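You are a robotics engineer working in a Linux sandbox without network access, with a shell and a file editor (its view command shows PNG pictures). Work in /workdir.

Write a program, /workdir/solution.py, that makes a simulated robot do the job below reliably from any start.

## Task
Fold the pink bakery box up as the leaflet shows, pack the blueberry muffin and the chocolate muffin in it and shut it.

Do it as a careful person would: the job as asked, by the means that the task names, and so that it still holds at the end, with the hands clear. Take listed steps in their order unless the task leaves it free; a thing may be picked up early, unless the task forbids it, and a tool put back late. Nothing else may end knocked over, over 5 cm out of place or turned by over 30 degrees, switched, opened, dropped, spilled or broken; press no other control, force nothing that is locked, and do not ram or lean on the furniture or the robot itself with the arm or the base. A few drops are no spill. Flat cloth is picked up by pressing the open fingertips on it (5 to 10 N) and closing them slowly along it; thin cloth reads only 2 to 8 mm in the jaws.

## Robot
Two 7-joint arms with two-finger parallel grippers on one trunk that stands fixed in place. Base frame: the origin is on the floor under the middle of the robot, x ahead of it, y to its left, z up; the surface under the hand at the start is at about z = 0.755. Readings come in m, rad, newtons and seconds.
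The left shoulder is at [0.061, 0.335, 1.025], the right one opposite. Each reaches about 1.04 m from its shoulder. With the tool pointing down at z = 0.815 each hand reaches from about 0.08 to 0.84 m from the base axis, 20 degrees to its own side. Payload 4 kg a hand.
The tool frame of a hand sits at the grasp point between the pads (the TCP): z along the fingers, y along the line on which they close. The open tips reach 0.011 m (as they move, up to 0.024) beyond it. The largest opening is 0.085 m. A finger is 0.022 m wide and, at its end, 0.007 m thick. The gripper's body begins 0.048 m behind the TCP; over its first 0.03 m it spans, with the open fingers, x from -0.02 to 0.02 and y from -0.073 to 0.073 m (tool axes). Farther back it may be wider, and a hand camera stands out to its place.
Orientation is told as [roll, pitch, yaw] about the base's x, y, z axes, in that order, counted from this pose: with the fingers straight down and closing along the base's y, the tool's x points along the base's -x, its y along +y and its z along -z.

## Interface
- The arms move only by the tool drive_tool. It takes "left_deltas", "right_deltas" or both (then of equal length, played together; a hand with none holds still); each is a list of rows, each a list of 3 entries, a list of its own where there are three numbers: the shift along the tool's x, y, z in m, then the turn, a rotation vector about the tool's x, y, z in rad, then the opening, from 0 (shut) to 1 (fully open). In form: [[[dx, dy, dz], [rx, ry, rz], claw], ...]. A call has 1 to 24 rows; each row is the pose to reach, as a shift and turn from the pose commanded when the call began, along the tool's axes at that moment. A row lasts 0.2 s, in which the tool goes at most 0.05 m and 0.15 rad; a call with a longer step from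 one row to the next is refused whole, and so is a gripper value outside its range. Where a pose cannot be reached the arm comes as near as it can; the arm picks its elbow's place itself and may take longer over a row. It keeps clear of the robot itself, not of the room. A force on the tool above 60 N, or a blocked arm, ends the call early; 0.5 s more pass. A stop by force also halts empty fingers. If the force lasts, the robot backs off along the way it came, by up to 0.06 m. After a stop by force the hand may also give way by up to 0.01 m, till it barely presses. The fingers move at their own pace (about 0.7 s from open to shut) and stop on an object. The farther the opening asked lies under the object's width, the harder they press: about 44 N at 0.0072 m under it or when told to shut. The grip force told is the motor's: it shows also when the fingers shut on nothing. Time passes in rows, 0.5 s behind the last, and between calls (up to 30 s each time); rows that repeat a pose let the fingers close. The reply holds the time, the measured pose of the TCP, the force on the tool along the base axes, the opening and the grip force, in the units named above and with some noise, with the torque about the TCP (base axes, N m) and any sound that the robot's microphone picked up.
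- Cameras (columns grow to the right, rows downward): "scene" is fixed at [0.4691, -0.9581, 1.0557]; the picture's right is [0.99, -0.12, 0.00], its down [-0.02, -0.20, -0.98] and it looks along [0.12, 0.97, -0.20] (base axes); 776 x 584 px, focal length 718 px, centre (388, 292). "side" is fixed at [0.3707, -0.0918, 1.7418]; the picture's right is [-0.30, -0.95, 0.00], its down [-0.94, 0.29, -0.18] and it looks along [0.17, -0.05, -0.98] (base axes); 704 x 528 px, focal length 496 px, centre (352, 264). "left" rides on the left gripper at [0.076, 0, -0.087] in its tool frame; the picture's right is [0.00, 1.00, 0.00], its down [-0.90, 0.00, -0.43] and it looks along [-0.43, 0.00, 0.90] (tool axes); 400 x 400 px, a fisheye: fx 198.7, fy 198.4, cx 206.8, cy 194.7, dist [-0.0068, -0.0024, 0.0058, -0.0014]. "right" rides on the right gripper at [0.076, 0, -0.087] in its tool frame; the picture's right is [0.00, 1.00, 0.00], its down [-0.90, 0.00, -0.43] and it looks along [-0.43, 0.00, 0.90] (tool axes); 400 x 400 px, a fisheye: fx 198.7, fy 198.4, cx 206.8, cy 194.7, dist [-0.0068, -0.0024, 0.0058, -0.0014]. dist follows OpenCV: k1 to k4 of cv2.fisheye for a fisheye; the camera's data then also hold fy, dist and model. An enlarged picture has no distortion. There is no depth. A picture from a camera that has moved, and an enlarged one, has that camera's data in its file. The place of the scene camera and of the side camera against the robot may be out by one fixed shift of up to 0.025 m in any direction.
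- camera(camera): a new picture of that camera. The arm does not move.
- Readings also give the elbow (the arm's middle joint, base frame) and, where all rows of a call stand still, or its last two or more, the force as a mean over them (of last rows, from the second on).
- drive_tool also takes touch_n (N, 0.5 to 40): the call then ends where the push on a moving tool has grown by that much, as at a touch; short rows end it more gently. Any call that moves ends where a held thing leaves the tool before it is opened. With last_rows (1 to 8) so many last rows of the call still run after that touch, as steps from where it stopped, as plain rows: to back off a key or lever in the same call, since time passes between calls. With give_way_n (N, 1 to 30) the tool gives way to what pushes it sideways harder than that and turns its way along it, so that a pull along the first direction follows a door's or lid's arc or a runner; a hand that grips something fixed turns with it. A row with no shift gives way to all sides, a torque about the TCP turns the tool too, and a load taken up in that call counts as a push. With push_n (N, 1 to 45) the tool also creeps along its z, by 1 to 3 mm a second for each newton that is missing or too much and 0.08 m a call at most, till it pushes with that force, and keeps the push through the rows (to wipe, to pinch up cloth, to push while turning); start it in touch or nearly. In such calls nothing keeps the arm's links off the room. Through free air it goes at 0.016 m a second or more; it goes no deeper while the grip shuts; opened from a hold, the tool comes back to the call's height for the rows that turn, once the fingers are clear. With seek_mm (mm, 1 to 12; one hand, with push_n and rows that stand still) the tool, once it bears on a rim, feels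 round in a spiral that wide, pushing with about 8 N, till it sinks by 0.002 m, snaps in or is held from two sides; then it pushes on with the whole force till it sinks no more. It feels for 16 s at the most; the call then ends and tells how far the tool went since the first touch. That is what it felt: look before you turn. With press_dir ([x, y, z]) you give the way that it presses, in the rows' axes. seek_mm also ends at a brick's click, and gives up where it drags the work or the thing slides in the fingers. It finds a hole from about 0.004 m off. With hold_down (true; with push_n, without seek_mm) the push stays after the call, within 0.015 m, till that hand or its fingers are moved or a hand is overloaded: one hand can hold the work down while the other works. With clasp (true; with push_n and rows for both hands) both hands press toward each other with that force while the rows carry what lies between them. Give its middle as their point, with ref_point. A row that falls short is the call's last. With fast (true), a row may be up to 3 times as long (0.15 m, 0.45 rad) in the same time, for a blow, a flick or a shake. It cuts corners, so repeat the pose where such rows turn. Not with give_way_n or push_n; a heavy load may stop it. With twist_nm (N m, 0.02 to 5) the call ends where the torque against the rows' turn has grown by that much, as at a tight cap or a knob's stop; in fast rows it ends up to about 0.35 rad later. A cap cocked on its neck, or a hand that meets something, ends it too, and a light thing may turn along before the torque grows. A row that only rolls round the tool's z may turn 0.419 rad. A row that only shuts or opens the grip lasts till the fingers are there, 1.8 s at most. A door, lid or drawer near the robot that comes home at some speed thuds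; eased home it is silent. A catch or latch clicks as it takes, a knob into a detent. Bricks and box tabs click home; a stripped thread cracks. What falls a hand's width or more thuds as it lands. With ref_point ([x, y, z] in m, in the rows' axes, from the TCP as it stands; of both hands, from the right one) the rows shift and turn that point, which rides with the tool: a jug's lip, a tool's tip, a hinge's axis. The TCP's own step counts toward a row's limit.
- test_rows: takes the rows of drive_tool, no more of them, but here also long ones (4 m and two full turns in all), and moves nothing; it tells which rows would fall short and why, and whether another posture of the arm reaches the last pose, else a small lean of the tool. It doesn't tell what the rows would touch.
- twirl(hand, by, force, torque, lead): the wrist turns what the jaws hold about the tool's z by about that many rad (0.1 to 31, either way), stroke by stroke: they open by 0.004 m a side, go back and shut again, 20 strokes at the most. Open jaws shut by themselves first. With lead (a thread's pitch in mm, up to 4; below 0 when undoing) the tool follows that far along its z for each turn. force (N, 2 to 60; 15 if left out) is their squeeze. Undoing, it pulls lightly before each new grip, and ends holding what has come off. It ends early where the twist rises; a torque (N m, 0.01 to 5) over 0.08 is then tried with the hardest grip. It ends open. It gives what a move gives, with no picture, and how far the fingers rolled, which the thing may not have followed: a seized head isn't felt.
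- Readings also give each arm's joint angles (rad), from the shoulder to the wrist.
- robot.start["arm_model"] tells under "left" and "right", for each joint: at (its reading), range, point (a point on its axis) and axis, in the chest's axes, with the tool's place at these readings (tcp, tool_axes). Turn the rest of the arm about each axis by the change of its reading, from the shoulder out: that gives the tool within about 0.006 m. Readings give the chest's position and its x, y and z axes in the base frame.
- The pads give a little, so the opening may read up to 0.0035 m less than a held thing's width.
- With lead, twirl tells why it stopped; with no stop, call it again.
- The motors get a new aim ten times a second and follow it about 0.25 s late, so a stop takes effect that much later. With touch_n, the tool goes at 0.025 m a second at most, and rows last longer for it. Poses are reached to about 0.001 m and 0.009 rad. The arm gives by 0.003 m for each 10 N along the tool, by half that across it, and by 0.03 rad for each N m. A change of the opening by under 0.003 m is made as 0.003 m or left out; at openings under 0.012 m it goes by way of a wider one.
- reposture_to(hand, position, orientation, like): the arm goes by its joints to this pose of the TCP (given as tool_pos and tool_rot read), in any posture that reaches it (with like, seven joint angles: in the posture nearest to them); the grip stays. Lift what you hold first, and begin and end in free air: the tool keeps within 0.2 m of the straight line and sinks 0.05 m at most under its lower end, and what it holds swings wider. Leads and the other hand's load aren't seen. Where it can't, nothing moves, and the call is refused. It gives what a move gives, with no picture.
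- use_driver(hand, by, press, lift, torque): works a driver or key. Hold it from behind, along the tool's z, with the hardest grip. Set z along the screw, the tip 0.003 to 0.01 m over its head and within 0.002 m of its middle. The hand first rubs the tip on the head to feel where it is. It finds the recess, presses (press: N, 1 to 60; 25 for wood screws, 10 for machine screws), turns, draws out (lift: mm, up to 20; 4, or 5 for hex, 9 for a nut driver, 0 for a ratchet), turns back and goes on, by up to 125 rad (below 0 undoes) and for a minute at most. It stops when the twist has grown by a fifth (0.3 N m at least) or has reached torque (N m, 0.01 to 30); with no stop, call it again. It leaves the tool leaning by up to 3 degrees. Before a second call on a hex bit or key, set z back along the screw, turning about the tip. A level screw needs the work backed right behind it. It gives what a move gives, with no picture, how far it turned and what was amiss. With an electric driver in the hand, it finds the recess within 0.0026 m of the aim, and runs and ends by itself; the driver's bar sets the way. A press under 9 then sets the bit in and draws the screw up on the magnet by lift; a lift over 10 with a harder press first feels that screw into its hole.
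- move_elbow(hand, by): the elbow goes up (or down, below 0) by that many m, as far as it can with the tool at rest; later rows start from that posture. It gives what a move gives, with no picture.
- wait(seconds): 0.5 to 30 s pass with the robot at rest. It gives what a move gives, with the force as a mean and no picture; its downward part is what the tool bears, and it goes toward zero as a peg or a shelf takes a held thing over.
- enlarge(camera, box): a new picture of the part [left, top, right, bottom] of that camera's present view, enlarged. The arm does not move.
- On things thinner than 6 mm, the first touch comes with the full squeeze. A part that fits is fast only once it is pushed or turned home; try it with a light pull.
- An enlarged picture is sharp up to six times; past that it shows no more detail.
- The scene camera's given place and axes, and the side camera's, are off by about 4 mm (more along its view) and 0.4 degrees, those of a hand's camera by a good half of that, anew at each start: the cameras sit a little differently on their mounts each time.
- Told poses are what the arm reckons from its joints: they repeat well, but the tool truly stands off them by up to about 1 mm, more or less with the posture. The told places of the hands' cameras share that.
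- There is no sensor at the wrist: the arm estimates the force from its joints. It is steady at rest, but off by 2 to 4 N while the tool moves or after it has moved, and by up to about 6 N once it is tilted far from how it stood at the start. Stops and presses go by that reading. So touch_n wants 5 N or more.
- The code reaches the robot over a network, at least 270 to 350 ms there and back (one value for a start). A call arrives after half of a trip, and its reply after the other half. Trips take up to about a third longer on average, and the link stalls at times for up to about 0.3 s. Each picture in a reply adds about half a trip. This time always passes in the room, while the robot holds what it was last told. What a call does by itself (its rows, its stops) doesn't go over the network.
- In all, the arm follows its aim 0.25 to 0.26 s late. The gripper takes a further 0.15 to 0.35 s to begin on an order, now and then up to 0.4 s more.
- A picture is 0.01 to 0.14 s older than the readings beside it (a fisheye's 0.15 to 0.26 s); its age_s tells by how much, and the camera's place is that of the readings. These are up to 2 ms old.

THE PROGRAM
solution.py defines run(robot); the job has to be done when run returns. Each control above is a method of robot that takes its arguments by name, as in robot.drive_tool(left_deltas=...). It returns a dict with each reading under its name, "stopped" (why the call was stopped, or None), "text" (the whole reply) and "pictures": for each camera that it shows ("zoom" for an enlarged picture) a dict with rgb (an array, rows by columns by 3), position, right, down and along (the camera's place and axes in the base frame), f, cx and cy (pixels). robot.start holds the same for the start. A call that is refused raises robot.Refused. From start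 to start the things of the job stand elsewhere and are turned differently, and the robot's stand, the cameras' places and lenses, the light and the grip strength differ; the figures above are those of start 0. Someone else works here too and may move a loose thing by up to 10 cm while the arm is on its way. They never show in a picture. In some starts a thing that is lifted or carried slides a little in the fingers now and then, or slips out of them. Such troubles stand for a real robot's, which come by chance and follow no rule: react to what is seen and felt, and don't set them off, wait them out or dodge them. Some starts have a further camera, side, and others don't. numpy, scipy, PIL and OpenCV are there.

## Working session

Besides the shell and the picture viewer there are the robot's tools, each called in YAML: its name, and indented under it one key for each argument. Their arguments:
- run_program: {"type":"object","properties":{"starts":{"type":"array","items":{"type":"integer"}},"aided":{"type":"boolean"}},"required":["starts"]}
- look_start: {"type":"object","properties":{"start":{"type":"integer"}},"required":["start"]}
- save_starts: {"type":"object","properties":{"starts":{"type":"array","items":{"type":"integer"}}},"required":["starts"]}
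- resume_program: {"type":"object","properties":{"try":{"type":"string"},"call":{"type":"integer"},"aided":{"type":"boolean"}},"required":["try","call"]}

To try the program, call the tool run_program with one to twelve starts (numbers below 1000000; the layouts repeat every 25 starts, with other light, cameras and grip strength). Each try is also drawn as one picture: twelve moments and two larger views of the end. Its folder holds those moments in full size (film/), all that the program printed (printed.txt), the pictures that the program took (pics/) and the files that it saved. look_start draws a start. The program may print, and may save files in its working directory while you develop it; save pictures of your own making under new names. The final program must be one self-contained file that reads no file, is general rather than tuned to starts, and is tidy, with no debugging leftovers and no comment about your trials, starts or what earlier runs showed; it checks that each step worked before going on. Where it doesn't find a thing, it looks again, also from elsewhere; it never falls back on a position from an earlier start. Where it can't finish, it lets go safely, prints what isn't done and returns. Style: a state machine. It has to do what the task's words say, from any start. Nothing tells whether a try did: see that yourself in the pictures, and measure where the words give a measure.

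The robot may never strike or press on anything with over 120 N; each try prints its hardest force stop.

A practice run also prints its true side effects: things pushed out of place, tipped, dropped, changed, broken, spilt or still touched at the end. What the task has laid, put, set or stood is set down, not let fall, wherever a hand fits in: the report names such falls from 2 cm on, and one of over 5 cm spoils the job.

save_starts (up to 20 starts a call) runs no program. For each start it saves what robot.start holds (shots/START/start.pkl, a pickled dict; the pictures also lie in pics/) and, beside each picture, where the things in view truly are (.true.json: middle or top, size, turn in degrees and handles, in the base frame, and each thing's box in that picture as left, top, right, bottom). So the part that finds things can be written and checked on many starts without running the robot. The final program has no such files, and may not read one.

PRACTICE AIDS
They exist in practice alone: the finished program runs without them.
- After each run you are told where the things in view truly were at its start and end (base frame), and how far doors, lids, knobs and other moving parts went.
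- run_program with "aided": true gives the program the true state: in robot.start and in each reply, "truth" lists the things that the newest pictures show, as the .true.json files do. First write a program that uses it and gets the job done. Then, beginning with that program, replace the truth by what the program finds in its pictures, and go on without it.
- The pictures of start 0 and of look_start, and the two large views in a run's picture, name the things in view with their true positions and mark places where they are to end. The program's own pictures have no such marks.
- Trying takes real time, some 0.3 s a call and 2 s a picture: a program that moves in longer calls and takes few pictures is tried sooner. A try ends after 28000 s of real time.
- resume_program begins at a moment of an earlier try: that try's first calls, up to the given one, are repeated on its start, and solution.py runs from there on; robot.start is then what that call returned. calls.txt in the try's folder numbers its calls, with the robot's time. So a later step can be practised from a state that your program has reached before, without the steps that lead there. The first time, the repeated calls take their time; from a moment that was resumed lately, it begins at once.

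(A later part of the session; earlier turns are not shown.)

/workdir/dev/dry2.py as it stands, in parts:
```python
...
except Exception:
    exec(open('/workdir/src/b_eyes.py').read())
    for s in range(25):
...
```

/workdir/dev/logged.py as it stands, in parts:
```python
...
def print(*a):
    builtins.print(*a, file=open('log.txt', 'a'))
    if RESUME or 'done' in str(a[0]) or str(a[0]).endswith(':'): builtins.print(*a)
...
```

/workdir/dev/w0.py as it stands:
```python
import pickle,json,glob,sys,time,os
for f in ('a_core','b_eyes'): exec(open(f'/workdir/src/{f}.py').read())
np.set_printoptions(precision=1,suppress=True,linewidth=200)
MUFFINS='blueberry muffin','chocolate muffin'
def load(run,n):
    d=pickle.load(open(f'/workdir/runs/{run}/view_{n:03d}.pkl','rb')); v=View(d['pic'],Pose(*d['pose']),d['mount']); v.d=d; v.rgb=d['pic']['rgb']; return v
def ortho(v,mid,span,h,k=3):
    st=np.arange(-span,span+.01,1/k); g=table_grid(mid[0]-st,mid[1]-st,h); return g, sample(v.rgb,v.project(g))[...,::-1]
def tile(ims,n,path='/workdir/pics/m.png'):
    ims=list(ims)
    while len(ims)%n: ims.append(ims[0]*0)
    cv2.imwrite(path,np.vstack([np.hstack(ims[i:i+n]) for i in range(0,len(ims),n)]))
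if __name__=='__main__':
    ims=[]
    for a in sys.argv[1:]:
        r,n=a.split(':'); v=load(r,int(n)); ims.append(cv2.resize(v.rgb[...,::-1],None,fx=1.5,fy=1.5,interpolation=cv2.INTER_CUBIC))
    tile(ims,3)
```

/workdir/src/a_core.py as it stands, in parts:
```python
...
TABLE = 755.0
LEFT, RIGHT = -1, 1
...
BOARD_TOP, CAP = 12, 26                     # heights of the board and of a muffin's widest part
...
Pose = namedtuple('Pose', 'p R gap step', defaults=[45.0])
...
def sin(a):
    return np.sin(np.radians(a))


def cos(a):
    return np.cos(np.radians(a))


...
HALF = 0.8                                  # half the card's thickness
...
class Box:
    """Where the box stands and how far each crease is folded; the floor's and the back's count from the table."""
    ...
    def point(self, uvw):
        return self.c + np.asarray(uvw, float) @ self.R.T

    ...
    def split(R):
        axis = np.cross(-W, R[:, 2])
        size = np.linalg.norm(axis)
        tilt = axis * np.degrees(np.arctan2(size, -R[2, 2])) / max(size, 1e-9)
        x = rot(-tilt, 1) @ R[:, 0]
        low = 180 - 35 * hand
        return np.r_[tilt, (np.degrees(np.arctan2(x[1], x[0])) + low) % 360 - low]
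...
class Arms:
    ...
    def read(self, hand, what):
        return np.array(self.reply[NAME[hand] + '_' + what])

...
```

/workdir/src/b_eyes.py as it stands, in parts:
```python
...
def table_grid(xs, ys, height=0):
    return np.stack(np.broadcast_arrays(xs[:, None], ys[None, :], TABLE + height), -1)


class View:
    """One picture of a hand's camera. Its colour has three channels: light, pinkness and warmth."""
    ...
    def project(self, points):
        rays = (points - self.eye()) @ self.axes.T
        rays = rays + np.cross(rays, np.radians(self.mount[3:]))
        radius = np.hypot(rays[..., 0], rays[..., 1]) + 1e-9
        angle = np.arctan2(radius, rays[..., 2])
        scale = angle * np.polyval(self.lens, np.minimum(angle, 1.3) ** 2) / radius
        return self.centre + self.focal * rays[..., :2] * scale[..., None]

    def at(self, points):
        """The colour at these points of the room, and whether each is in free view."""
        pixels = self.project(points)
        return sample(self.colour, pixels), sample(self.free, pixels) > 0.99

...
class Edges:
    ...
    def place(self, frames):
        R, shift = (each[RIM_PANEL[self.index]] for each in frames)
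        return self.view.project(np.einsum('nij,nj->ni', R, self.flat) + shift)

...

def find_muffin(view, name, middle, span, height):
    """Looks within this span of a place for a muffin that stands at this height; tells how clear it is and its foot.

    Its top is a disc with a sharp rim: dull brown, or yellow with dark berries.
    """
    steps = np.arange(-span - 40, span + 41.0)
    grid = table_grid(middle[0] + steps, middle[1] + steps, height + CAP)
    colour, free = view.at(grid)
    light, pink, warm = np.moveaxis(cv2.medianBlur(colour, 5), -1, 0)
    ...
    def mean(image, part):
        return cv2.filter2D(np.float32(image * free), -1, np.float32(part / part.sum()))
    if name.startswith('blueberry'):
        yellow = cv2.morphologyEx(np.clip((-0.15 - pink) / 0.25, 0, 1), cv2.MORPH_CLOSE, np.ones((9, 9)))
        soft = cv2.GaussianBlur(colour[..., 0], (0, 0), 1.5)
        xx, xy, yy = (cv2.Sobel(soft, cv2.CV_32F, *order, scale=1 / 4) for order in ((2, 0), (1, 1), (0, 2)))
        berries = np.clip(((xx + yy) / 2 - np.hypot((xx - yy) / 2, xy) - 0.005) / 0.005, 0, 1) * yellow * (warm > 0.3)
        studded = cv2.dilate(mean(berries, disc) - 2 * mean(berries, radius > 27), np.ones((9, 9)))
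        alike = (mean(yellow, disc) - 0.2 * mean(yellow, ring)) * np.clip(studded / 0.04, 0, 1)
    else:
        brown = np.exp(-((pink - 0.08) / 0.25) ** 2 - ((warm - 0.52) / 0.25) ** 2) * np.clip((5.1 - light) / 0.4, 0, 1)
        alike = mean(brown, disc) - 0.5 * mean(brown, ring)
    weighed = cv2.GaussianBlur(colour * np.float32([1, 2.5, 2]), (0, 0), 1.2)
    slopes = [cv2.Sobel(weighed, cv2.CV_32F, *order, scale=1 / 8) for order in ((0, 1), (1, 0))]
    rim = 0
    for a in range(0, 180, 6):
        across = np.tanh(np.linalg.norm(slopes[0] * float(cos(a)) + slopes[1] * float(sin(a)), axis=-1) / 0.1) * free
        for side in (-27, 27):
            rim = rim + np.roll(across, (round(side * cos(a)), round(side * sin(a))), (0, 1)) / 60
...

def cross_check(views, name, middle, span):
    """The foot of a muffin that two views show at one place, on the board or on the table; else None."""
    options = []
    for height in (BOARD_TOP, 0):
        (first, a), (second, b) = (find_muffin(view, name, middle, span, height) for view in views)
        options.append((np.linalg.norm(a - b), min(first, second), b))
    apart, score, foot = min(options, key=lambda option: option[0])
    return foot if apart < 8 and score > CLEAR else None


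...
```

View /workdir/pics/m.png

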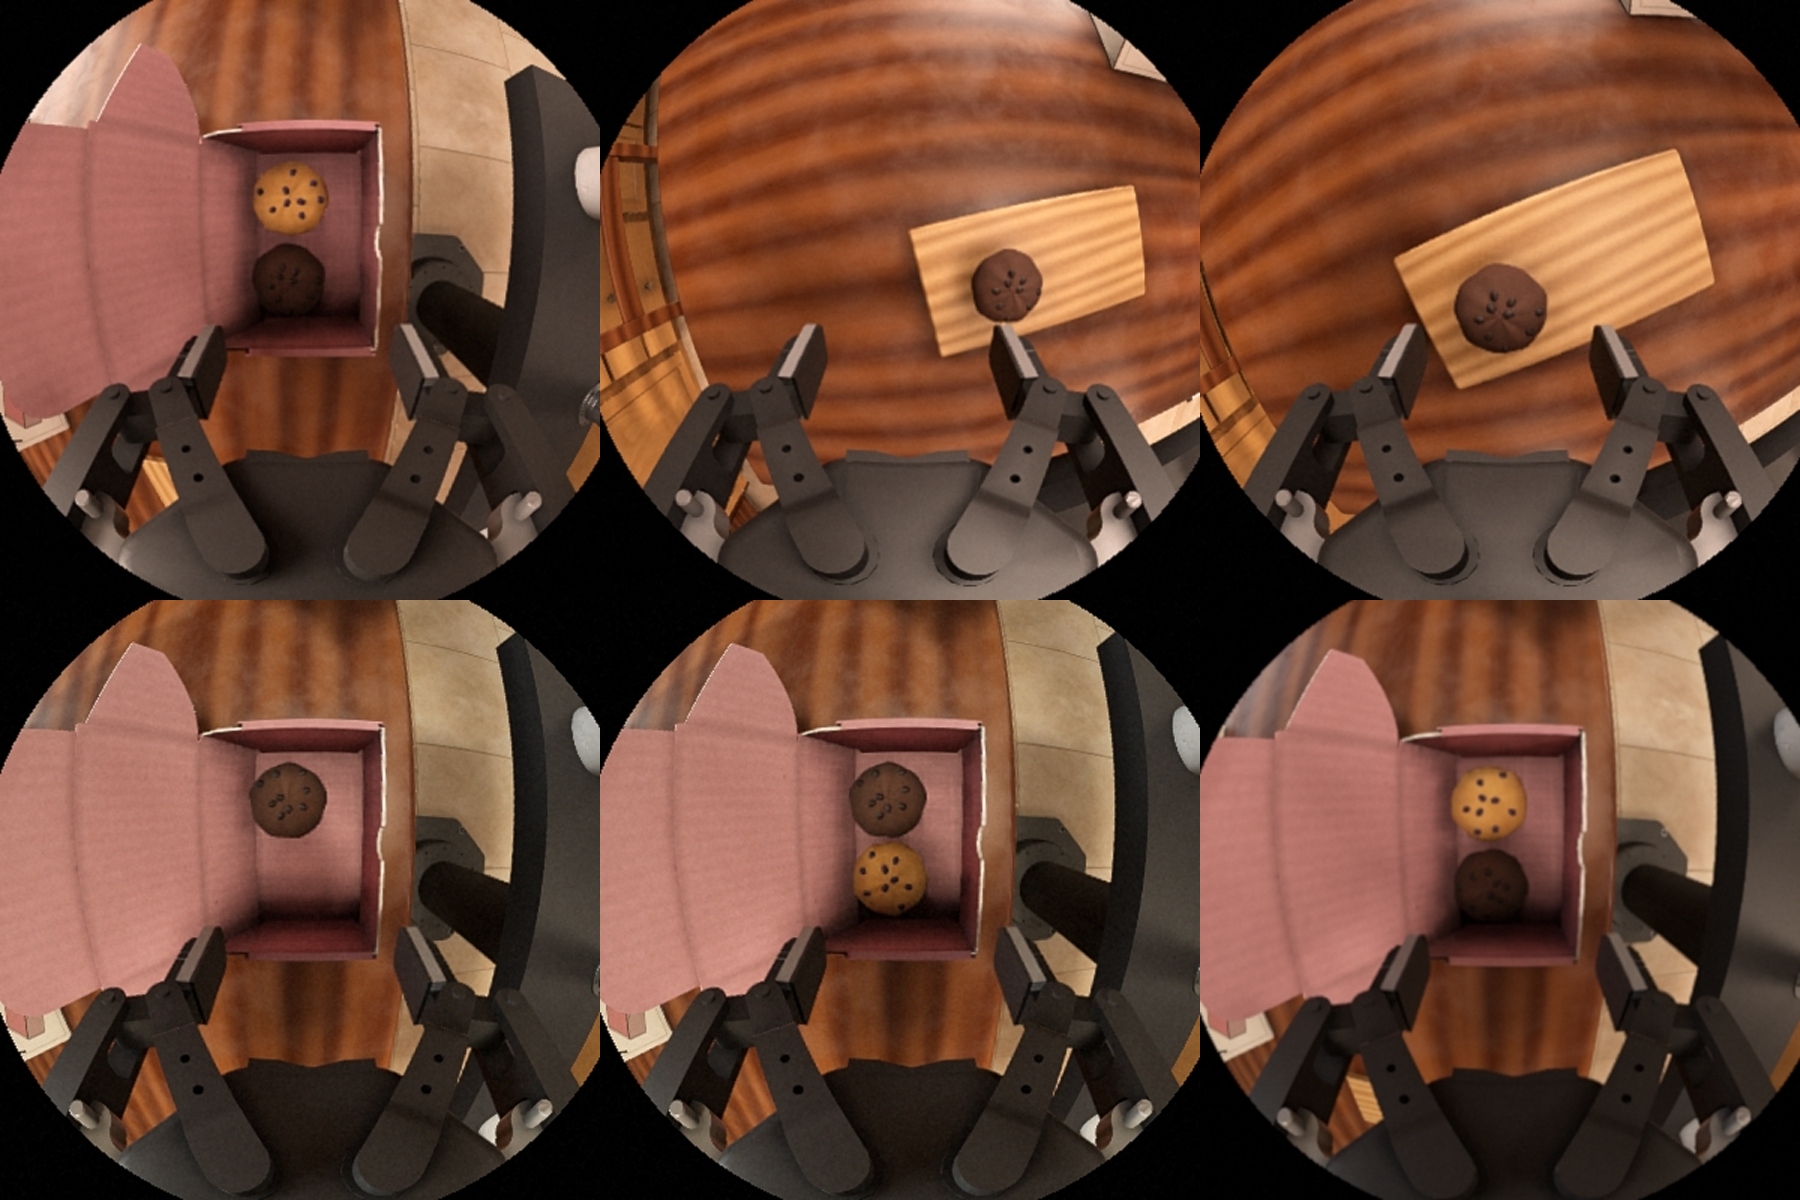

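```bash
cd /workdir; cat > dev/w5.py <<'E'
exec(open('/workdir/dev/w0.py').read().split("\nif __name__")[0])
def views():
    """All left views that show a muffin, with its place."""
    for p in ('039','040','043','048','050'):
        for r in sorted(glob.glob(f'/workdir/runs/{p}_*')):
            for f in sorted(glob.glob(r+'/look_*.pkl')):
                d=pickle.load(open(f,'rb'))
                if d['tag'] not in ('A','hover') or '043_start23' in f: continue
                mount=pickle.load(open(sorted(glob.glob(f'{r}/est_*'))[-1],'rb'))[1][LEFT]; pose=Pose(*d['poses'][LEFT])
                for m in MUFFINS:
                    c=np.array(d['T'][m]['centre'])*1000
                    high=pose.p[2]>TABLE+190
                    if high or np.linalg.norm(c[:2]-pose.p[:2])<100: yield f[14:],m,'high' if high else 'low',c-20*W,(d['pics'][LEFT],pose,mount)
    for r in sorted(glob.glob('/workdir/runs/0[5-9][0-9]_*')):
        if not glob.glob(r+'/view_*') or not os.path.exists(r+'/log.txt'): continue
        log=open(r+'/log.txt').read().split('\n'); done=[]
        for i,l in enumerate(log):
            g=re.match(r' +(\d+) (blue|choc) ([\d.]+) \[(.*)\]$',l)
            if g and '756.6' in l:
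                n=int(g[1]); f=f'{r}/view_{n:03d}.pkl'; d=pickle.load(open(f,'rb')); m=MUFFINS[g[2]=='choc']; p=np.array(g[4].split(),float)
                inside=any((' pack '+m) in k for k in log[:i]) and float(g[3])>0.26
                yield f[14:],m,'box' if inside else 'nobox',p,(d['pic'],Pose(*d['pose']),d['mount'])
            g=re.match(r' +(\d+) (blue|choc) \[(.*?)\] <-',l)
            if g:
                m=MUFFINS[g[2]=='choc']; p=np.array(g[3].split(),float); p[2]=767 if not ('058_start3' in r and m[0]=='c' and int(g[1])>140) else p[2]
                for n in (int(g[1])-2,int(g[1])):
                    f=f'{r}/view_{n:03d}.pkl'; d=pickle.load(open(f,'rb')); pose=Pose(*d['pose'])
                    yield f[14:],m,'high' if pose.p[2]>TABLE+170 else 'low',p,(d['pic'],pose,d['mount'])
if __name__=='__main__':
    pickle.dump([(a,b,c,d,(e[0],tuple(e[1]),e[2])) for a,b,c,d,e in views()],open('/workdir/dev/muf.pkl','wb'))
    rows=[]
    np.set_printoptions(precision=2)
    for f,m,tag,p,(pic,pose,mount) in pickle.load(open('/workdir/dev/muf.pkl','rb')):
        if m[0]!='c' or tag=='nobox': continue
        v=View(pic,Pose(*pose),mount); st=np.arange(-15,16.); col,free=v.at(table_grid(p[0]+st,p[1]+st,p[2]-TABLE+CAP))
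        if free.mean()<.9: continue
        g=np.median(v.colour[335:375,180:235].reshape(-1,3),0); c=np.median(col.reshape(-1,3),0)
        rows.append(np.r_[c,g]); 
        if tag!='high': print(f,tag,c,g)
    a=np.array(rows); print(len(a),a.mean(0),a.std(0)); print(np.corrcoef(a.T))
    for k in (1,2):
        X=np.c_[np.ones(len(a)),a[:,[0,3,4,5]]]; w=np.linalg.lstsq(X,a[:,k],rcond=None)[0]; print(k,w,(a[:,k]-X@w).std())
E
python3 dev/w5.py
```

```text
040_start0/look_104.pkl low [4.22 0.02 0.59] [ 3.97 -0.05  0.18]
040_start4/look_118.pkl low [4.08 0.06 0.58] [ 4.33 -0.04  0.18]
043_start13/look_131.pkl low [4.44 0.05 0.47] [ 4.27 -0.01  0.04]
048_start35/look_132.pkl low [4.16 0.06 0.63] [4.5  0.   0.05]
048_start47/look_133.pkl low [4.24 0.07 0.51] [ 4.78 -0.    0.05]
050_start28/look_121.pkl low [4.42 0.09 0.51] [ 4.07  0.13 -0.01]
050_start30/look_124.pkl low [4.13 0.15 0.49] [ 4.47  0.16 -0.01]
050_start30/look_137.pkl low [4.27 0.14 0.53] [ 4.45  0.17 -0.02]
050_start31/look_115.pkl low [4.08 0.11 0.51] [ 4.34  0.1  -0.03]
050_start33/look_122.pkl low [4.03 0.08 0.6 ] [4.52 0.   0.12]
050_start36/look_136.pkl low [4.06 0.07 0.5 ] [4.39 0.02 0.01]
050_start37/look_129.pkl low [4.3  0.08 0.53] [4.94 0.   0.1 ]
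050_start41/look_128.pkl low [4.34 0.07 0.53] [4.12 0.04 0.05]
050_start44/look_147.pkl low [4.44 0.09 0.58] [4.3  0.1  0.03]
050_start44/look_163.pkl low [4.15 0.11 0.55] [4.23 0.1  0.03]
058_start3/view_131.pkl low [4.29 0.1  0.53] [ 4.17  0.06 -0.02]
058_start3/view_133.pkl low [4.31 0.11 0.52] [4.16 0.07 0.02]
058_start3/view_157.pkl low [4.33 0.11 0.53] [ 4.22  0.07 -0.02]
058_start3/view_159.pkl low [4.21 0.1  0.53] [4.12 0.07 0.01]
058_start3/view_171.pkl box [4.27 0.11 0.55] [3.49 0.05 0.23]
058_start3/view_191.pkl box [4.36 0.1  0.55] [3.61 0.06 0.23]
058_start5/view_127.pkl low [4.28 0.01 0.59] [ 4.33 -0.06  0.11]
058_start5/view_129.pkl low [4.   0.03 0.58] [ 4.38 -0.06  0.11]
058_start5/view_142.pkl box [3.74 0.03 0.61] [ 3.54 -0.06  0.33]
058_start6/view_109.pkl low [4.63 0.08 0.59] [4.59 0.08 0.08]
058_start6/view_111.pkl low [4.56 0.09 0.6 ] [4.61 0.09 0.04]
058_start6/view_123.pkl box [4.31 0.13 0.6 ] [3.68 0.1  0.25]
058_start6/view_144.pkl box [4.42 0.13 0.59] [3.75 0.1  0.26]
058_start8/view_115.pkl low [4.32 0.2  0.41] [ 4.53  0.16 -0.1 ]
058_start8/view_117.pkl low [4.21 0.21 0.38] [ 4.5   0.16 -0.1 ]
058_start8/view_129.pkl box [4.03 0.2  0.49] [3.45 0.13 0.2 ]
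058_start8/view_149.pkl box [3.95 0.19 0.49] [3.37 0.13 0.2 ]
059_start11/view_130.pkl low [4.54 0.1  0.51] [3.91 0.03 0.13]
059_start11/view_132.pkl low [4.25 0.09 0.53] [3.91 0.03 0.14]
059_start11/view_147.pkl box [3.93 0.16 0.54] [3.5  0.03 0.33]
059_start12/view_132.pkl low [4.32 0.08 0.44] [ 4.24  0.11 -0.1 ]
059_start12/view_134.pkl low [4.21 0.09 0.43] [ 4.24  0.11 -0.09]
059_start12/view_147.pkl box [3.73 0.14 0.51] [3.57 0.07 0.12]
059_start14/view_140.pkl low [4.66 0.06 0.47] [ 4.82  0.03 -0.01]
059_start14/view_142.pkl low [4.52 0.07 0.47] [ 4.86  0.03 -0.  ]
059_start14/view_155.pkl box [3.98 0.1  0.61] [4.07 0.01 0.19]
059_start16/view_120.pkl low [ 4.35 -0.02  0.63] [ 4.5  -0.06  0.04]
059_start16/view_122.pkl low [ 4.33 -0.01  0.63] [ 4.5  -0.05  0.05]
059_start16/view_135.pkl box [ 4.25 -0.01  0.66] [ 3.56 -0.07  0.44]
059_start16/view_156.pkl box [ 4.26 -0.02  0.66] [ 3.56 -0.07  0.44]
059_start17/view_155.pkl low [4.37 0.07 0.69] [4.56 0.   0.24]
059_start17/view_157.pkl low [4.3  0.08 0.68] [4.53 0.01 0.24]
059_start17/view_170.pkl box [3.72 0.12 0.73] [3.78 0.02 0.35]
059_start19/view_129.pkl low [4.14 0.16 0.52] [4.36 0.07 0.07]
059_start19/view_131.pkl low [3.97 0.16 0.52] [4.31 0.07 0.08]
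059_start19/view_144.pkl box [3.62 0.19 0.56] [3.86 0.05 0.23]
059_start20/view_131.pkl low [4.15 0.05 0.64] [3.88 0.03 0.06]
059_start20/view_133.pkl low [3.99 0.06 0.63] [3.86 0.03 0.12]
059_start20/view_146.pkl box [3.68 0.1  0.67] [3.48 0.01 0.33]
059_start21/view_108.pkl low [4.22 0.13 0.5 ] [4.47 0.1  0.02]
059_start21/view_110.pkl low [4.35 0.14 0.49] [4.53 0.1  0.03]
059_start21/view_123.pkl box [4.04 0.15 0.57] [3.53 0.07 0.28]
059_start21/view_144.pkl box [4.01 0.14 0.57] [3.48 0.08 0.28]
059_start24/view_135.pkl low [4.34 0.1  0.53] [4.43 0.02 0.08]
059_start24/view_137.pkl low [4.22 0.1  0.53] [4.42 0.02 0.07]
059_start24/view_150.pkl box [3.88 0.13 0.57] [3.46 0.02 0.36]
059_start26/view_109.pkl low [4.41 0.06 0.41] [ 4.63  0.03 -0.14]
059_start26/view_111.pkl low [4.27 0.07 0.39] [ 4.52  0.03 -0.14]
059_start26/view_124.pkl box [4.07 0.04 0.54] [3.76 0.02 0.08]
059_start26/view_145.pkl box [4.21 0.04 0.54] [3.88 0.01 0.08]
124 [4.27 0.09 0.54 4.12 0.03 0.13] [0.21 0.05 0.08 0.46 0.06 0.16]
[[ 1.   -0.22 -0.2   0.33 -0.01 -0.18]
 [-0.22  1.   -0.46 -0.12  0.72 -0.1 ]
 [-0.2  -0.46  1.   -0.13 -0.39  0.44]
 [ 0.33 -0.12 -0.13  1.    0.28 -0.77]
 [-0.01  0.72 -0.39  0.28  1.   -0.59]
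 [-0.18 -0.1   0.44 -0.77 -0.59  1.  ]]
1 [ 0.18 -0.03  0.    0.78  0.15] 0.02737545534047621
2 [ 0.46 -0.1   0.11 -0.09  0.41] 0.0598883855055213
```

```bash
cd /workdir; cat > dev/w6.py <<'E'
exec(open('/workdir/dev/w0.py').read().split("\nif __name__")[0])
np.set_printoptions(precision=2)
def card(r):
    r='/workdir/runs/'+r
    if glob.glob(r+'/view_*'):
        d=pickle.load(open(sorted(glob.glob(r+'/view_*'))[0],'rb')); v=View(d['pic'],Pose(*d['pose']),d['mount'])
        b=Box(*pickle.load(open(sorted(glob.glob(r+'/track_*'))[0],'rb'))['prior'])
    else:
        d=pickle.load(open(sorted(glob.glob(r+'/look_*'))[0],'rb')); v=View(d['pics'][LEFT],Pose(*d['poses'][LEFT]),np.zeros(6))
        t=d['T']['pink bakery box']; b=Box(t['centre'][0]*1000,t['centre'][1]*1000,t['yaw'])
    col,free=v.at(b.point(table_grid(np.arange(-60,61,5.),np.arange(-90,200,5.),-TABLE)))
    return np.median(col[free],0),free.mean()
if __name__=='__main__':
  C={}; rows={'b':[],'c':[]}
  for f,m,tag,p,(pic,pose,mount) in pickle.load(open('/workdir/dev/muf.pkl','rb')):
    if tag=='nobox': continue
    r=f.split('/')[0]
    if r not in C: C[r]=card(r); 
    v=View(pic,Pose(*pose),mount); st=np.arange(-15,16.); col,free=v.at(table_grid(p[0]+st,p[1]+st,p[2]-TABLE+CAP))
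    if free.mean()<.9: continue
    rows[m[0]].append(np.r_[np.median(col.reshape(-1,3),0),C[r][0],tag=='box'])
  print(np.array([np.r_[c[0],c[1]] for c in C.values()]).T)
  pickle.dump(C,open('/workdir/dev/card.pkl','wb'))
  for m,a in rows.items():
    a=np.array(a); print(m,len(a),a.mean(0),a.std(0))
    for k in (1,2):
        for cols in ([k+3],[3,k+3],[0,3,k+3,6]):
            X=np.c_[np.ones(len(a)),a[:,cols]]; w=np.linalg.lstsq(X,a[:,k],rcond=None)[0]; print(k,cols,w,(a[:,k]-X@w).std().round(3))
E
python3 dev/w6.py
```

```text
[[5.36 5.28 5.03 5.36 5.18 5.28 5.4  5.25 5.28 5.43 5.33 5.36 5.26 5.07 5.34 5.37 5.1  5.31 5.34 5.31 5.33 5.42 5.47 5.16 5.17 5.22 5.02 5.34 5.37 5.24 5.27 5.2  5.15 5.41 5.14 5.48 5.27 5.17 5.08
  5.16 5.17 5.18 5.32]
 [0.25 0.36 0.27 0.25 0.22 0.36 0.21 0.25 0.3  0.2  0.21 0.25 0.26 0.33 0.3  0.29 0.27 0.25 0.19 0.3  0.18 0.23 0.15 0.28 0.29 0.28 0.32 0.18 0.27 0.29 0.2  0.25 0.38 0.26 0.28 0.14 0.15 0.27 0.3
  0.27 0.29 0.32 0.25]
 [0.2  0.11 0.42 0.2  0.34 0.11 0.28 0.24 0.19 0.23 0.3  0.2  0.28 0.38 0.22 0.27 0.34 0.24 0.15 0.29 0.26 0.22 0.16 0.29 0.39 0.28 0.4  0.18 0.32 0.27 0.31 0.29 0.2  0.22 0.24 0.16 0.36 0.42 0.26
  0.4  0.24 0.32 0.2 ]
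 [0.96 0.53 1.   0.96 1.   0.53 1.   0.98 0.9  1.   0.89 0.96 0.99 1.   0.88 0.53 1.   1.   1.   0.96 1.   0.94 0.81 0.98 1.   1.   0.96 0.93 1.   0.97 0.83 0.99 1.   1.   0.96 1.   0.95 1.   1.
  1.   0.99 1.   1.  ]]
b 124 [ 5.04 -0.48  0.78  5.24  0.26  0.28  0.18] [0.18 0.06 0.11 0.11 0.06 0.08 0.38]
1 [4] [-0.65  0.65] 0.048
1 [3, 4] [-1.7   0.19  0.88] 0.044
1 [0, 3, 4, 6] [-1.6  -0.07  0.24  0.87  0.01] 0.043
2 [5] [0.53 0.9 ] 0.087
2 [3, 5] [-0.37  0.16  1.03] 0.085
2 [0, 3, 5, 6] [-0.12 -0.35  0.45  1.09  0.08] 0.044
c 124 [4.27 0.09 0.54 5.25 0.26 0.27 0.16] [0.21 0.05 0.08 0.11 0.06 0.08 0.37]
1 [4] [-0.04  0.52] 0.038
1 [3, 4] [-0.99  0.17  0.72] 0.035
1 [0, 3, 4, 6] [-1.   -0.04  0.2   0.73  0.01] 0.034
2 [5] [0.33 0.76] 0.05
2 [3, 5] [-0.97  0.24  0.95] 0.044
2 [0, 3, 5, 6] [-1.09  0.01  0.25  0.97  0.06] 0.039
```

```bash
cd /workdir; cat > dev/w7.py <<'E'
exec(open('/workdir/dev/w0.py').read().split("\nif __name__")[0])
import collections, multiprocessing as mp
cv2.setNumThreads(1)
np.set_printoptions(precision=2)
C=pickle.load(open('/workdir/dev/card.pkl','rb'))
src=open('/workdir/src/b_eyes.py').read(); body=src[src.index('def find_muffin'):src.index('def cross_check')]
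old="np.exp(-((pink - 0.08) / 0.25) ** 2 - ((warm - 0.52) / 0.25) ** 2)"
VAR={'A':old,'B':"np.exp(-((pink - 0.09) / 0.25) ** 2 - ((warm - 0.55) / 0.35) ** 2)",
 'D':"np.exp(-((pink - 0.09) / 0.3) ** 4 - ((warm - 0.55) / 0.3) ** 4)",
 'E':"np.exp(-((pink - 0.09) / 0.22) ** 4 - ((warm - 0.55) / 0.26) ** 4)",
 'C':"np.exp(-((pink - 0.09) / 0.25) ** 2 - ((warm - 0.54) / 0.25) ** 2)"}
F={}
for k,s in VAR.items():
    g=dict(globals()); exec(body.replace(old,s),g); F[k]=g['find_muffin']
def one(f,m,tag,p,e):
    out=[]
    if m[0]!='c': return out
    for k in VAR:
        v=View(e[0],Pose(*e[1]),e[2])
        if k=='C': v.colour=v.colour-np.float32([0,.6,.8])*np.float32(C[f.split('/')[0]][0]-(0,.26,.27))
        if not v.at((p+CAP*W)[None,None])[1][0,0]: return []
        if 'box' in tag:
            r=f.split('/')[0]; n=int(f[-7:-4]); t=max(g for g in glob.glob(f'/workdir/runs/{r}/track_*') if int(g[-7:-4])<n); b=Box(*pickle.load(open(t,'rb'))['found'])
            sc=sorted(F[k](v,m,b.point((u,0,0)),24,2*HALF)[0] for u in (-26,26))
            out.append(((tag,k),(sc[1],sc[0]))); continue
        mid,span=((600,100),300) if tag=='high' else (p,120)
        sc,q=F[k](v,m,mid,span,p[2]-TABLE)
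        v.free=v.free.copy(); cv2.fillConvexPoly(v.free,np.int32(v.project(p+[[30*cos(a),30*sin(a),26] for a in range(0,360,20)])),0); riv,_=F[k](v,m,mid,span,p[2]-TABLE)
        out.append(((tag,k),(sc,riv)))
    return out
if __name__=='__main__':
    res=collections.defaultdict(list)
    with mp.Pool(2) as p:
        for k,v in sum(p.starmap(one,pickle.load(open('/workdir/dev/muf.pkl','rb')),8),[]): res[k].append(v)
    for k,a in sorted(res.items()): a=np.array(a); print(k,len(a),'mean',a.mean(0),'low',np.sort(a[:,0])[:4],'rival',np.sort(a[:,1])[-4:],'top',a[:,0].max().round(2),'gap',np.sort(a[:,0]-a[:,1])[:4])
E
time python3 dev/w7.py
```

```text
('box', 'A') 20 mean [0.63 0.08] low [0.38 0.4  0.4  0.52] rival [0.11 0.13 0.14 0.17] top 0.81 gap [0.22 0.26 0.3  0.38]
('box', 'B') 20 mean [0.68 0.1 ] low [0.49 0.5  0.59 0.61] rival [0.12 0.14 0.14 0.18] top 0.83 gap [0.32 0.36 0.49 0.49]
('box', 'C') 20 mean [0.71 0.08] low [0.46 0.57 0.58 0.66] rival [0.1  0.11 0.11 0.11] top 0.82 gap [0.41 0.47 0.52 0.59]
('box', 'D') 20 mean [0.71 0.14] low [0.55 0.57 0.58 0.59] rival [0.2  0.23 0.23 0.26] top 0.84 gap [0.33 0.36 0.36 0.42]
('box', 'E') 20 mean [0.78 0.09] low [0.6  0.61 0.66 0.69] rival [0.13 0.14 0.14 0.21] top 0.91 gap [0.38 0.46 0.53 0.58]
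('high', 'A') 59 mean [0.72 0.26] low [0.44 0.44 0.47 0.5 ] rival [0.38 0.38 0.41 0.42] top 0.88 gap [0.05 0.14 0.14 0.21]
('high', 'B') 59 mean [0.77 0.27] low [0.49 0.49 0.52 0.62] rival [0.34 0.36 0.37 0.39] top 0.9 gap [0.19 0.19 0.27 0.33]
('high', 'C') 59 mean [0.77 0.26] low [0.48 0.53 0.57 0.62] rival [0.41 0.43 0.43 0.46] top 0.88 gap [0.02 0.13 0.25 0.31]
('high', 'D') 59 mean [0.83 0.35] low [0.52 0.59 0.59 0.68] rival [0.45 0.47 0.48 0.5 ] top 0.92 gap [0.26 0.26 0.26 0.28]
('high', 'E') 59 mean [0.82 0.31] low [0.54 0.54 0.54 0.69] rival [0.43 0.43 0.45 0.49] top 0.93 gap [0.22 0.22 0.23 0.33]
('low', 'A') 45 mean [0.75 0.16] low [0.37 0.5  0.54 0.55] rival [0.2  0.2  0.24 0.25] top 0.92 gap [0.23 0.32 0.33 0.45]
('low', 'B') 45 mean [0.79 0.18] low [0.51 0.55 0.56 0.56] rival [0.23 0.24 0.26 0.28] top 0.93 gap [0.34 0.36 0.37 0.43]
('low', 'C') 45 mean [0.8  0.16] low [0.43 0.52 0.58 0.64] rival [0.22 0.22 0.24 0.24] top 0.93 gap [0.38 0.4  0.46 0.48]
('low', 'D') 45 mean [0.85 0.22] low [0.57 0.59 0.62 0.63] rival [0.28 0.28 0.29 0.31] top 0.96 gap [0.37 0.38 0.44 0.45]
('low', 'E') 45 mean [0.86 0.2 ] low [0.54 0.58 0.63 0.66] rival [0.26 0.27 0.29 0.3 ] top 0.96 gap [0.34 0.43 0.47 0.48]
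('nobox', 'A') 9 mean [0.07 0.04] low [0.03 0.04 0.05 0.06] rival [0.04 0.06 0.07 0.11] top 0.11 gap [0.01 0.01 0.02 0.02]
('nobox', 'B') 9 mean [0.08 0.05] low [0.03 0.04 0.06 0.07] rival [0.05 0.06 0.07 0.12] top 0.12 gap [0.   0.01 0.02 0.03]
('nobox', 'C') 9 mean [0.07 0.04] low [0.03 0.05 0.05 0.06] rival [0.04 0.05 0.06 0.08] top 0.1 gap [0.   0.01 0.02 0.02]
('nobox', 'D') 9 mean [0.13 0.08] low [0.05 0.05 0.09 0.1 ] rival [0.08 0.11 0.12 0.2 ] top 0.21 gap [0.   0.02 0.02 0.06]
('nobox', 'E') 9 mean [0.07 0.02] low [0.01 0.03 0.03 0.05] rival [0.01 0.03 0.03 0.1 ] top 0.13 gap [0.01 0.02 0.03 0.04]
real	2m31.360s
user	4m46.824s
sys	0m6.515s
```

```bash
cd /workdir; python3 - <<'E'
import re,glob,numpy as np
np.set_printoptions(precision=1,suppress=True,linewidth=220)
for r in sorted(glob.glob('runs/05[89]_*')):
    J={}
    for l in open(r+'/joints.txt'):
        n=int(l.split()[0]); a=[np.array(eval('['+x+']')) for x in re.findall(r'\[(.*?)\]',l)]; w=[float(x) for x in l.split(' W ')[1].split()]
        J[n]=(a[4],a[5],w)
    L=[l for l in open(r+'/log.txt') if l.startswith('[')]
    for p,l in zip(L,L[1:]):
        if 'fold_side' in l:
            n=int(p[1:p.index(']')]); h=0 if ' fold_side 1' in l else 1
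            print(r[5:],l.split()[3],'holder z',np.array([J[k][h][2] for k in range(n+1,n+8) if k in J]),'w',np.array([1000*J[k][2][2*h] for k in range(n+1,n+7) if k in J]),'other z',np.array([J[k][1-h][2] for k in range(n+1,n+8) if k in J]))
E
```

```text
058_start3 1 holder z [-1.5 -1.5 -2.  -2.1 -0.8 -0.5] w [2. 2. 2. 2. 2. 2.] other z [2.6 2.6 1.8 1.8 1.4 1.3]
058_start3 -1 holder z [-0.5 -0.7  0.9  1.   4.5  1.5] w [2. 2. 2. 2. 2. 2.] other z [-2.1 -2.2 -2.1 -2.1 -2.3 -1. ]
058_start5 1 holder z [ 0.8 -0.6  0.4  0.5  0.7  0. ] w [2.1 2.1 2.1 2.1 2.1 2.1] other z [ 0.6  0.7  1.5  0.7  0.7 -0.3]
058_start5 -1 holder z [ 0.6 -0.7  0.1  0.8  2.3  2. ] w [2.1 2.1 2.1 2.1 2.1 2.1] other z [ 0.6  0.6  0.4 -0.5  0.6  0.1]
058_start6 1 holder z [-1.2 -0.4  0.5  0.5  1.9  2.8] w [2. 2. 2. 2. 2. 2.] other z [2.2 2.3 1.9 2.2 2.2 2.8]
058_start6 -1 holder z [2.2 0.9 0.4 0.4 2.4 1.4] w [2. 2. 2. 2. 2. 2.] other z [0.7 0.8 0.1 2.1 1.6 0.8]
058_start8 1 holder z [-1.1 -1.7 -0.1 -0.8  1.   3.6] w [1.9 1.9 1.9 1.9 1.9 1.9] other z [ 1.8  1.8  1.8 -0.3 -0.8  0. ]
058_start8 -1 holder z [-0.7 -0.7 -0.2  0.4  4.   0.4] w [1.9 1.9 1.9 1.9 1.9 1.9] other z [-0.8 -0.8 -0.1 -0.7 -1.  -0.8]
059_start11 1 holder z [-0.5 -0.2  2.2  1.9  0.9  2.4] w [2. 2. 2. 2. 2. 2.] other z [-2.4 -2.4 -1.5 -3.2 -3.1 -3.4]
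059_start11 -1 holder z [-2.5 -2.7 -3.2 -2.5  0.2 -3.1] w [2. 2. 2. 2. 2. 2.] other z [1.5 1.5 0.4 1.5 1.8 0. ]
059_start12 1 holder z [-1.3 -0.7 -2.4 -2.   1.2 -1. ] w [2.1 2.1 2.1 2.1 2.1 2.1] other z [-1.8 -1.8 -1.  -3.1 -2.6 -3.1]
059_start12 -1 holder z [-3.3 -2.6 -3.  -3.   0.5  1.4] w [2.1 2.1 2.1 2.1 2.1 2.1] other z [-1.3 -1.5 -0.7 -1.5 -1.6 -0.3]
059_start14 1 holder z [2.5 1.3 3.2 3.1 3.  3.9] w [2. 2. 2. 2. 2. 2.] other z [ 0.   0.   0.7 -0.5 -0.6 -1. ]
059_start14 -1 holder z [ 0.6 -0.1 -0.3 -0.2 -0.5  0.4] w [2. 2. 2. 2. 2. 2.] other z [0.1 0.  1.2 1.4 1.5 1.2]
059_start16 1 holder z [-1.  -1.   0.4  0.3 -0.4  0.2] w [2.1 2.1 2.1 2.1 2.1 2.1] other z [1.5 1.6 0.9 1.  1.  1.3]
059_start16 -1 holder z [ 0.9 -0.1  0.6  0.8  1.   1.7] w [2.1 2.1 2.1 2.1 2.1 2.1] other z [ 1.5  1.5  0.4 -0.2 -0.4 -0.5]
059_start17 1 holder z [-0.2 -0.2 -1.3 -0.8  0.9 -0.1] w [1.9 1.9 1.9 1.9 1.9 1.9] other z [ 1.8  1.7  1.4  0.  -0.1  0.4]
059_start17 -1 holder z [ 3.8 -1.   1.8  1.9 20.8 21. ] w [1.9 1.9 2.7 1.9 1.9 1.9] other z [-0.7 -0.8 -1.1 -1.3 -0.9 -1.4]
059_start17 -1 holder z [ 0.2 -0.6  0.4  0.1  1.2  2.5] w [1.9 1.9 1.9 1.9 1.9 1.9] other z [ 0.   0.   0.1 -0.3 -0.7 -1.2]
059_start19 1 holder z [-1.2 -1.4 -0.8 -1.1 -2.2 -1.5] w [1.9 1.9 1.9 1.9 1.9 1.9] other z [ 1.9  1.9  0.2  0.   0.5 -1.1]
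059_start19 -1 holder z [0.4 1.2 0.3 0.5 1.5 1.9] w [1.9 1.9 1.9 1.9 1.9 1.9] other z [-1.9 -1.7 -1.7 -1.8 -2.1 -3.6]
059_start20 1 holder z [2.3 0.7 0.8 0.6 1.6 2.3] w [2.1 2.1 2.1 2.1 2.1 2.1] other z [ 0.7  0.8  0.5 -0.4  0.7  0. ]
059_start20 -1 holder z [ 0.4  0.3 -0.3  0.7  0.9  1.2] w [2.1 2.1 2.1 2.1 2.1 2.1] other z [-0.2 -0.3 -0.7  0.9  1.   0.2]
059_start21 1 holder z [0.1 0.  0.2 0.  3.2 2.7] w [2. 2. 2. 2. 2. 2.] other z [ 0.   0.1 -1.   0.5 -0.1 -1.1]
059_start21 -1 holder z [ 0.3  0.  -1.  -1.4  0.9 -0.8] w [2. 2. 2. 2. 2. 2.] other z [1.2 1.1 2.2 1.  1.  1.4]
059_start24 1 holder z [-0.4 -0.9 -1.8 -1.8 -0.8  0.1] w [1.9 1.9 1.9 1.9 1.9 1.9] other z [2.1 2.1 3.7 2.8 2.2 0.7]
059_start24 -1 holder z [0.4 0.3 2.4 2.6 3.  2.1] w [1.9 1.9 1.9 1.9 1.9 1.9] other z [-2.1 -2.1 -1.5 -2.2 -1.9 -1.8]
059_start26 1 holder z [ 0.  -2.  -2.2 -2.2 -0.6  0.2] w [2. 2. 2. 2. 2. 2.] other z [0.9 0.9 0.7 0.3 0.5 0.2]
059_start26 -1 holder z [ 0.4  0.  -1.3 -1.2 -0.8  0.7] w [2. 2. 2. 2. 2. 2.] other z [ 0.5  0.5  0.2 -1.3 -2.1 -2.4]
```

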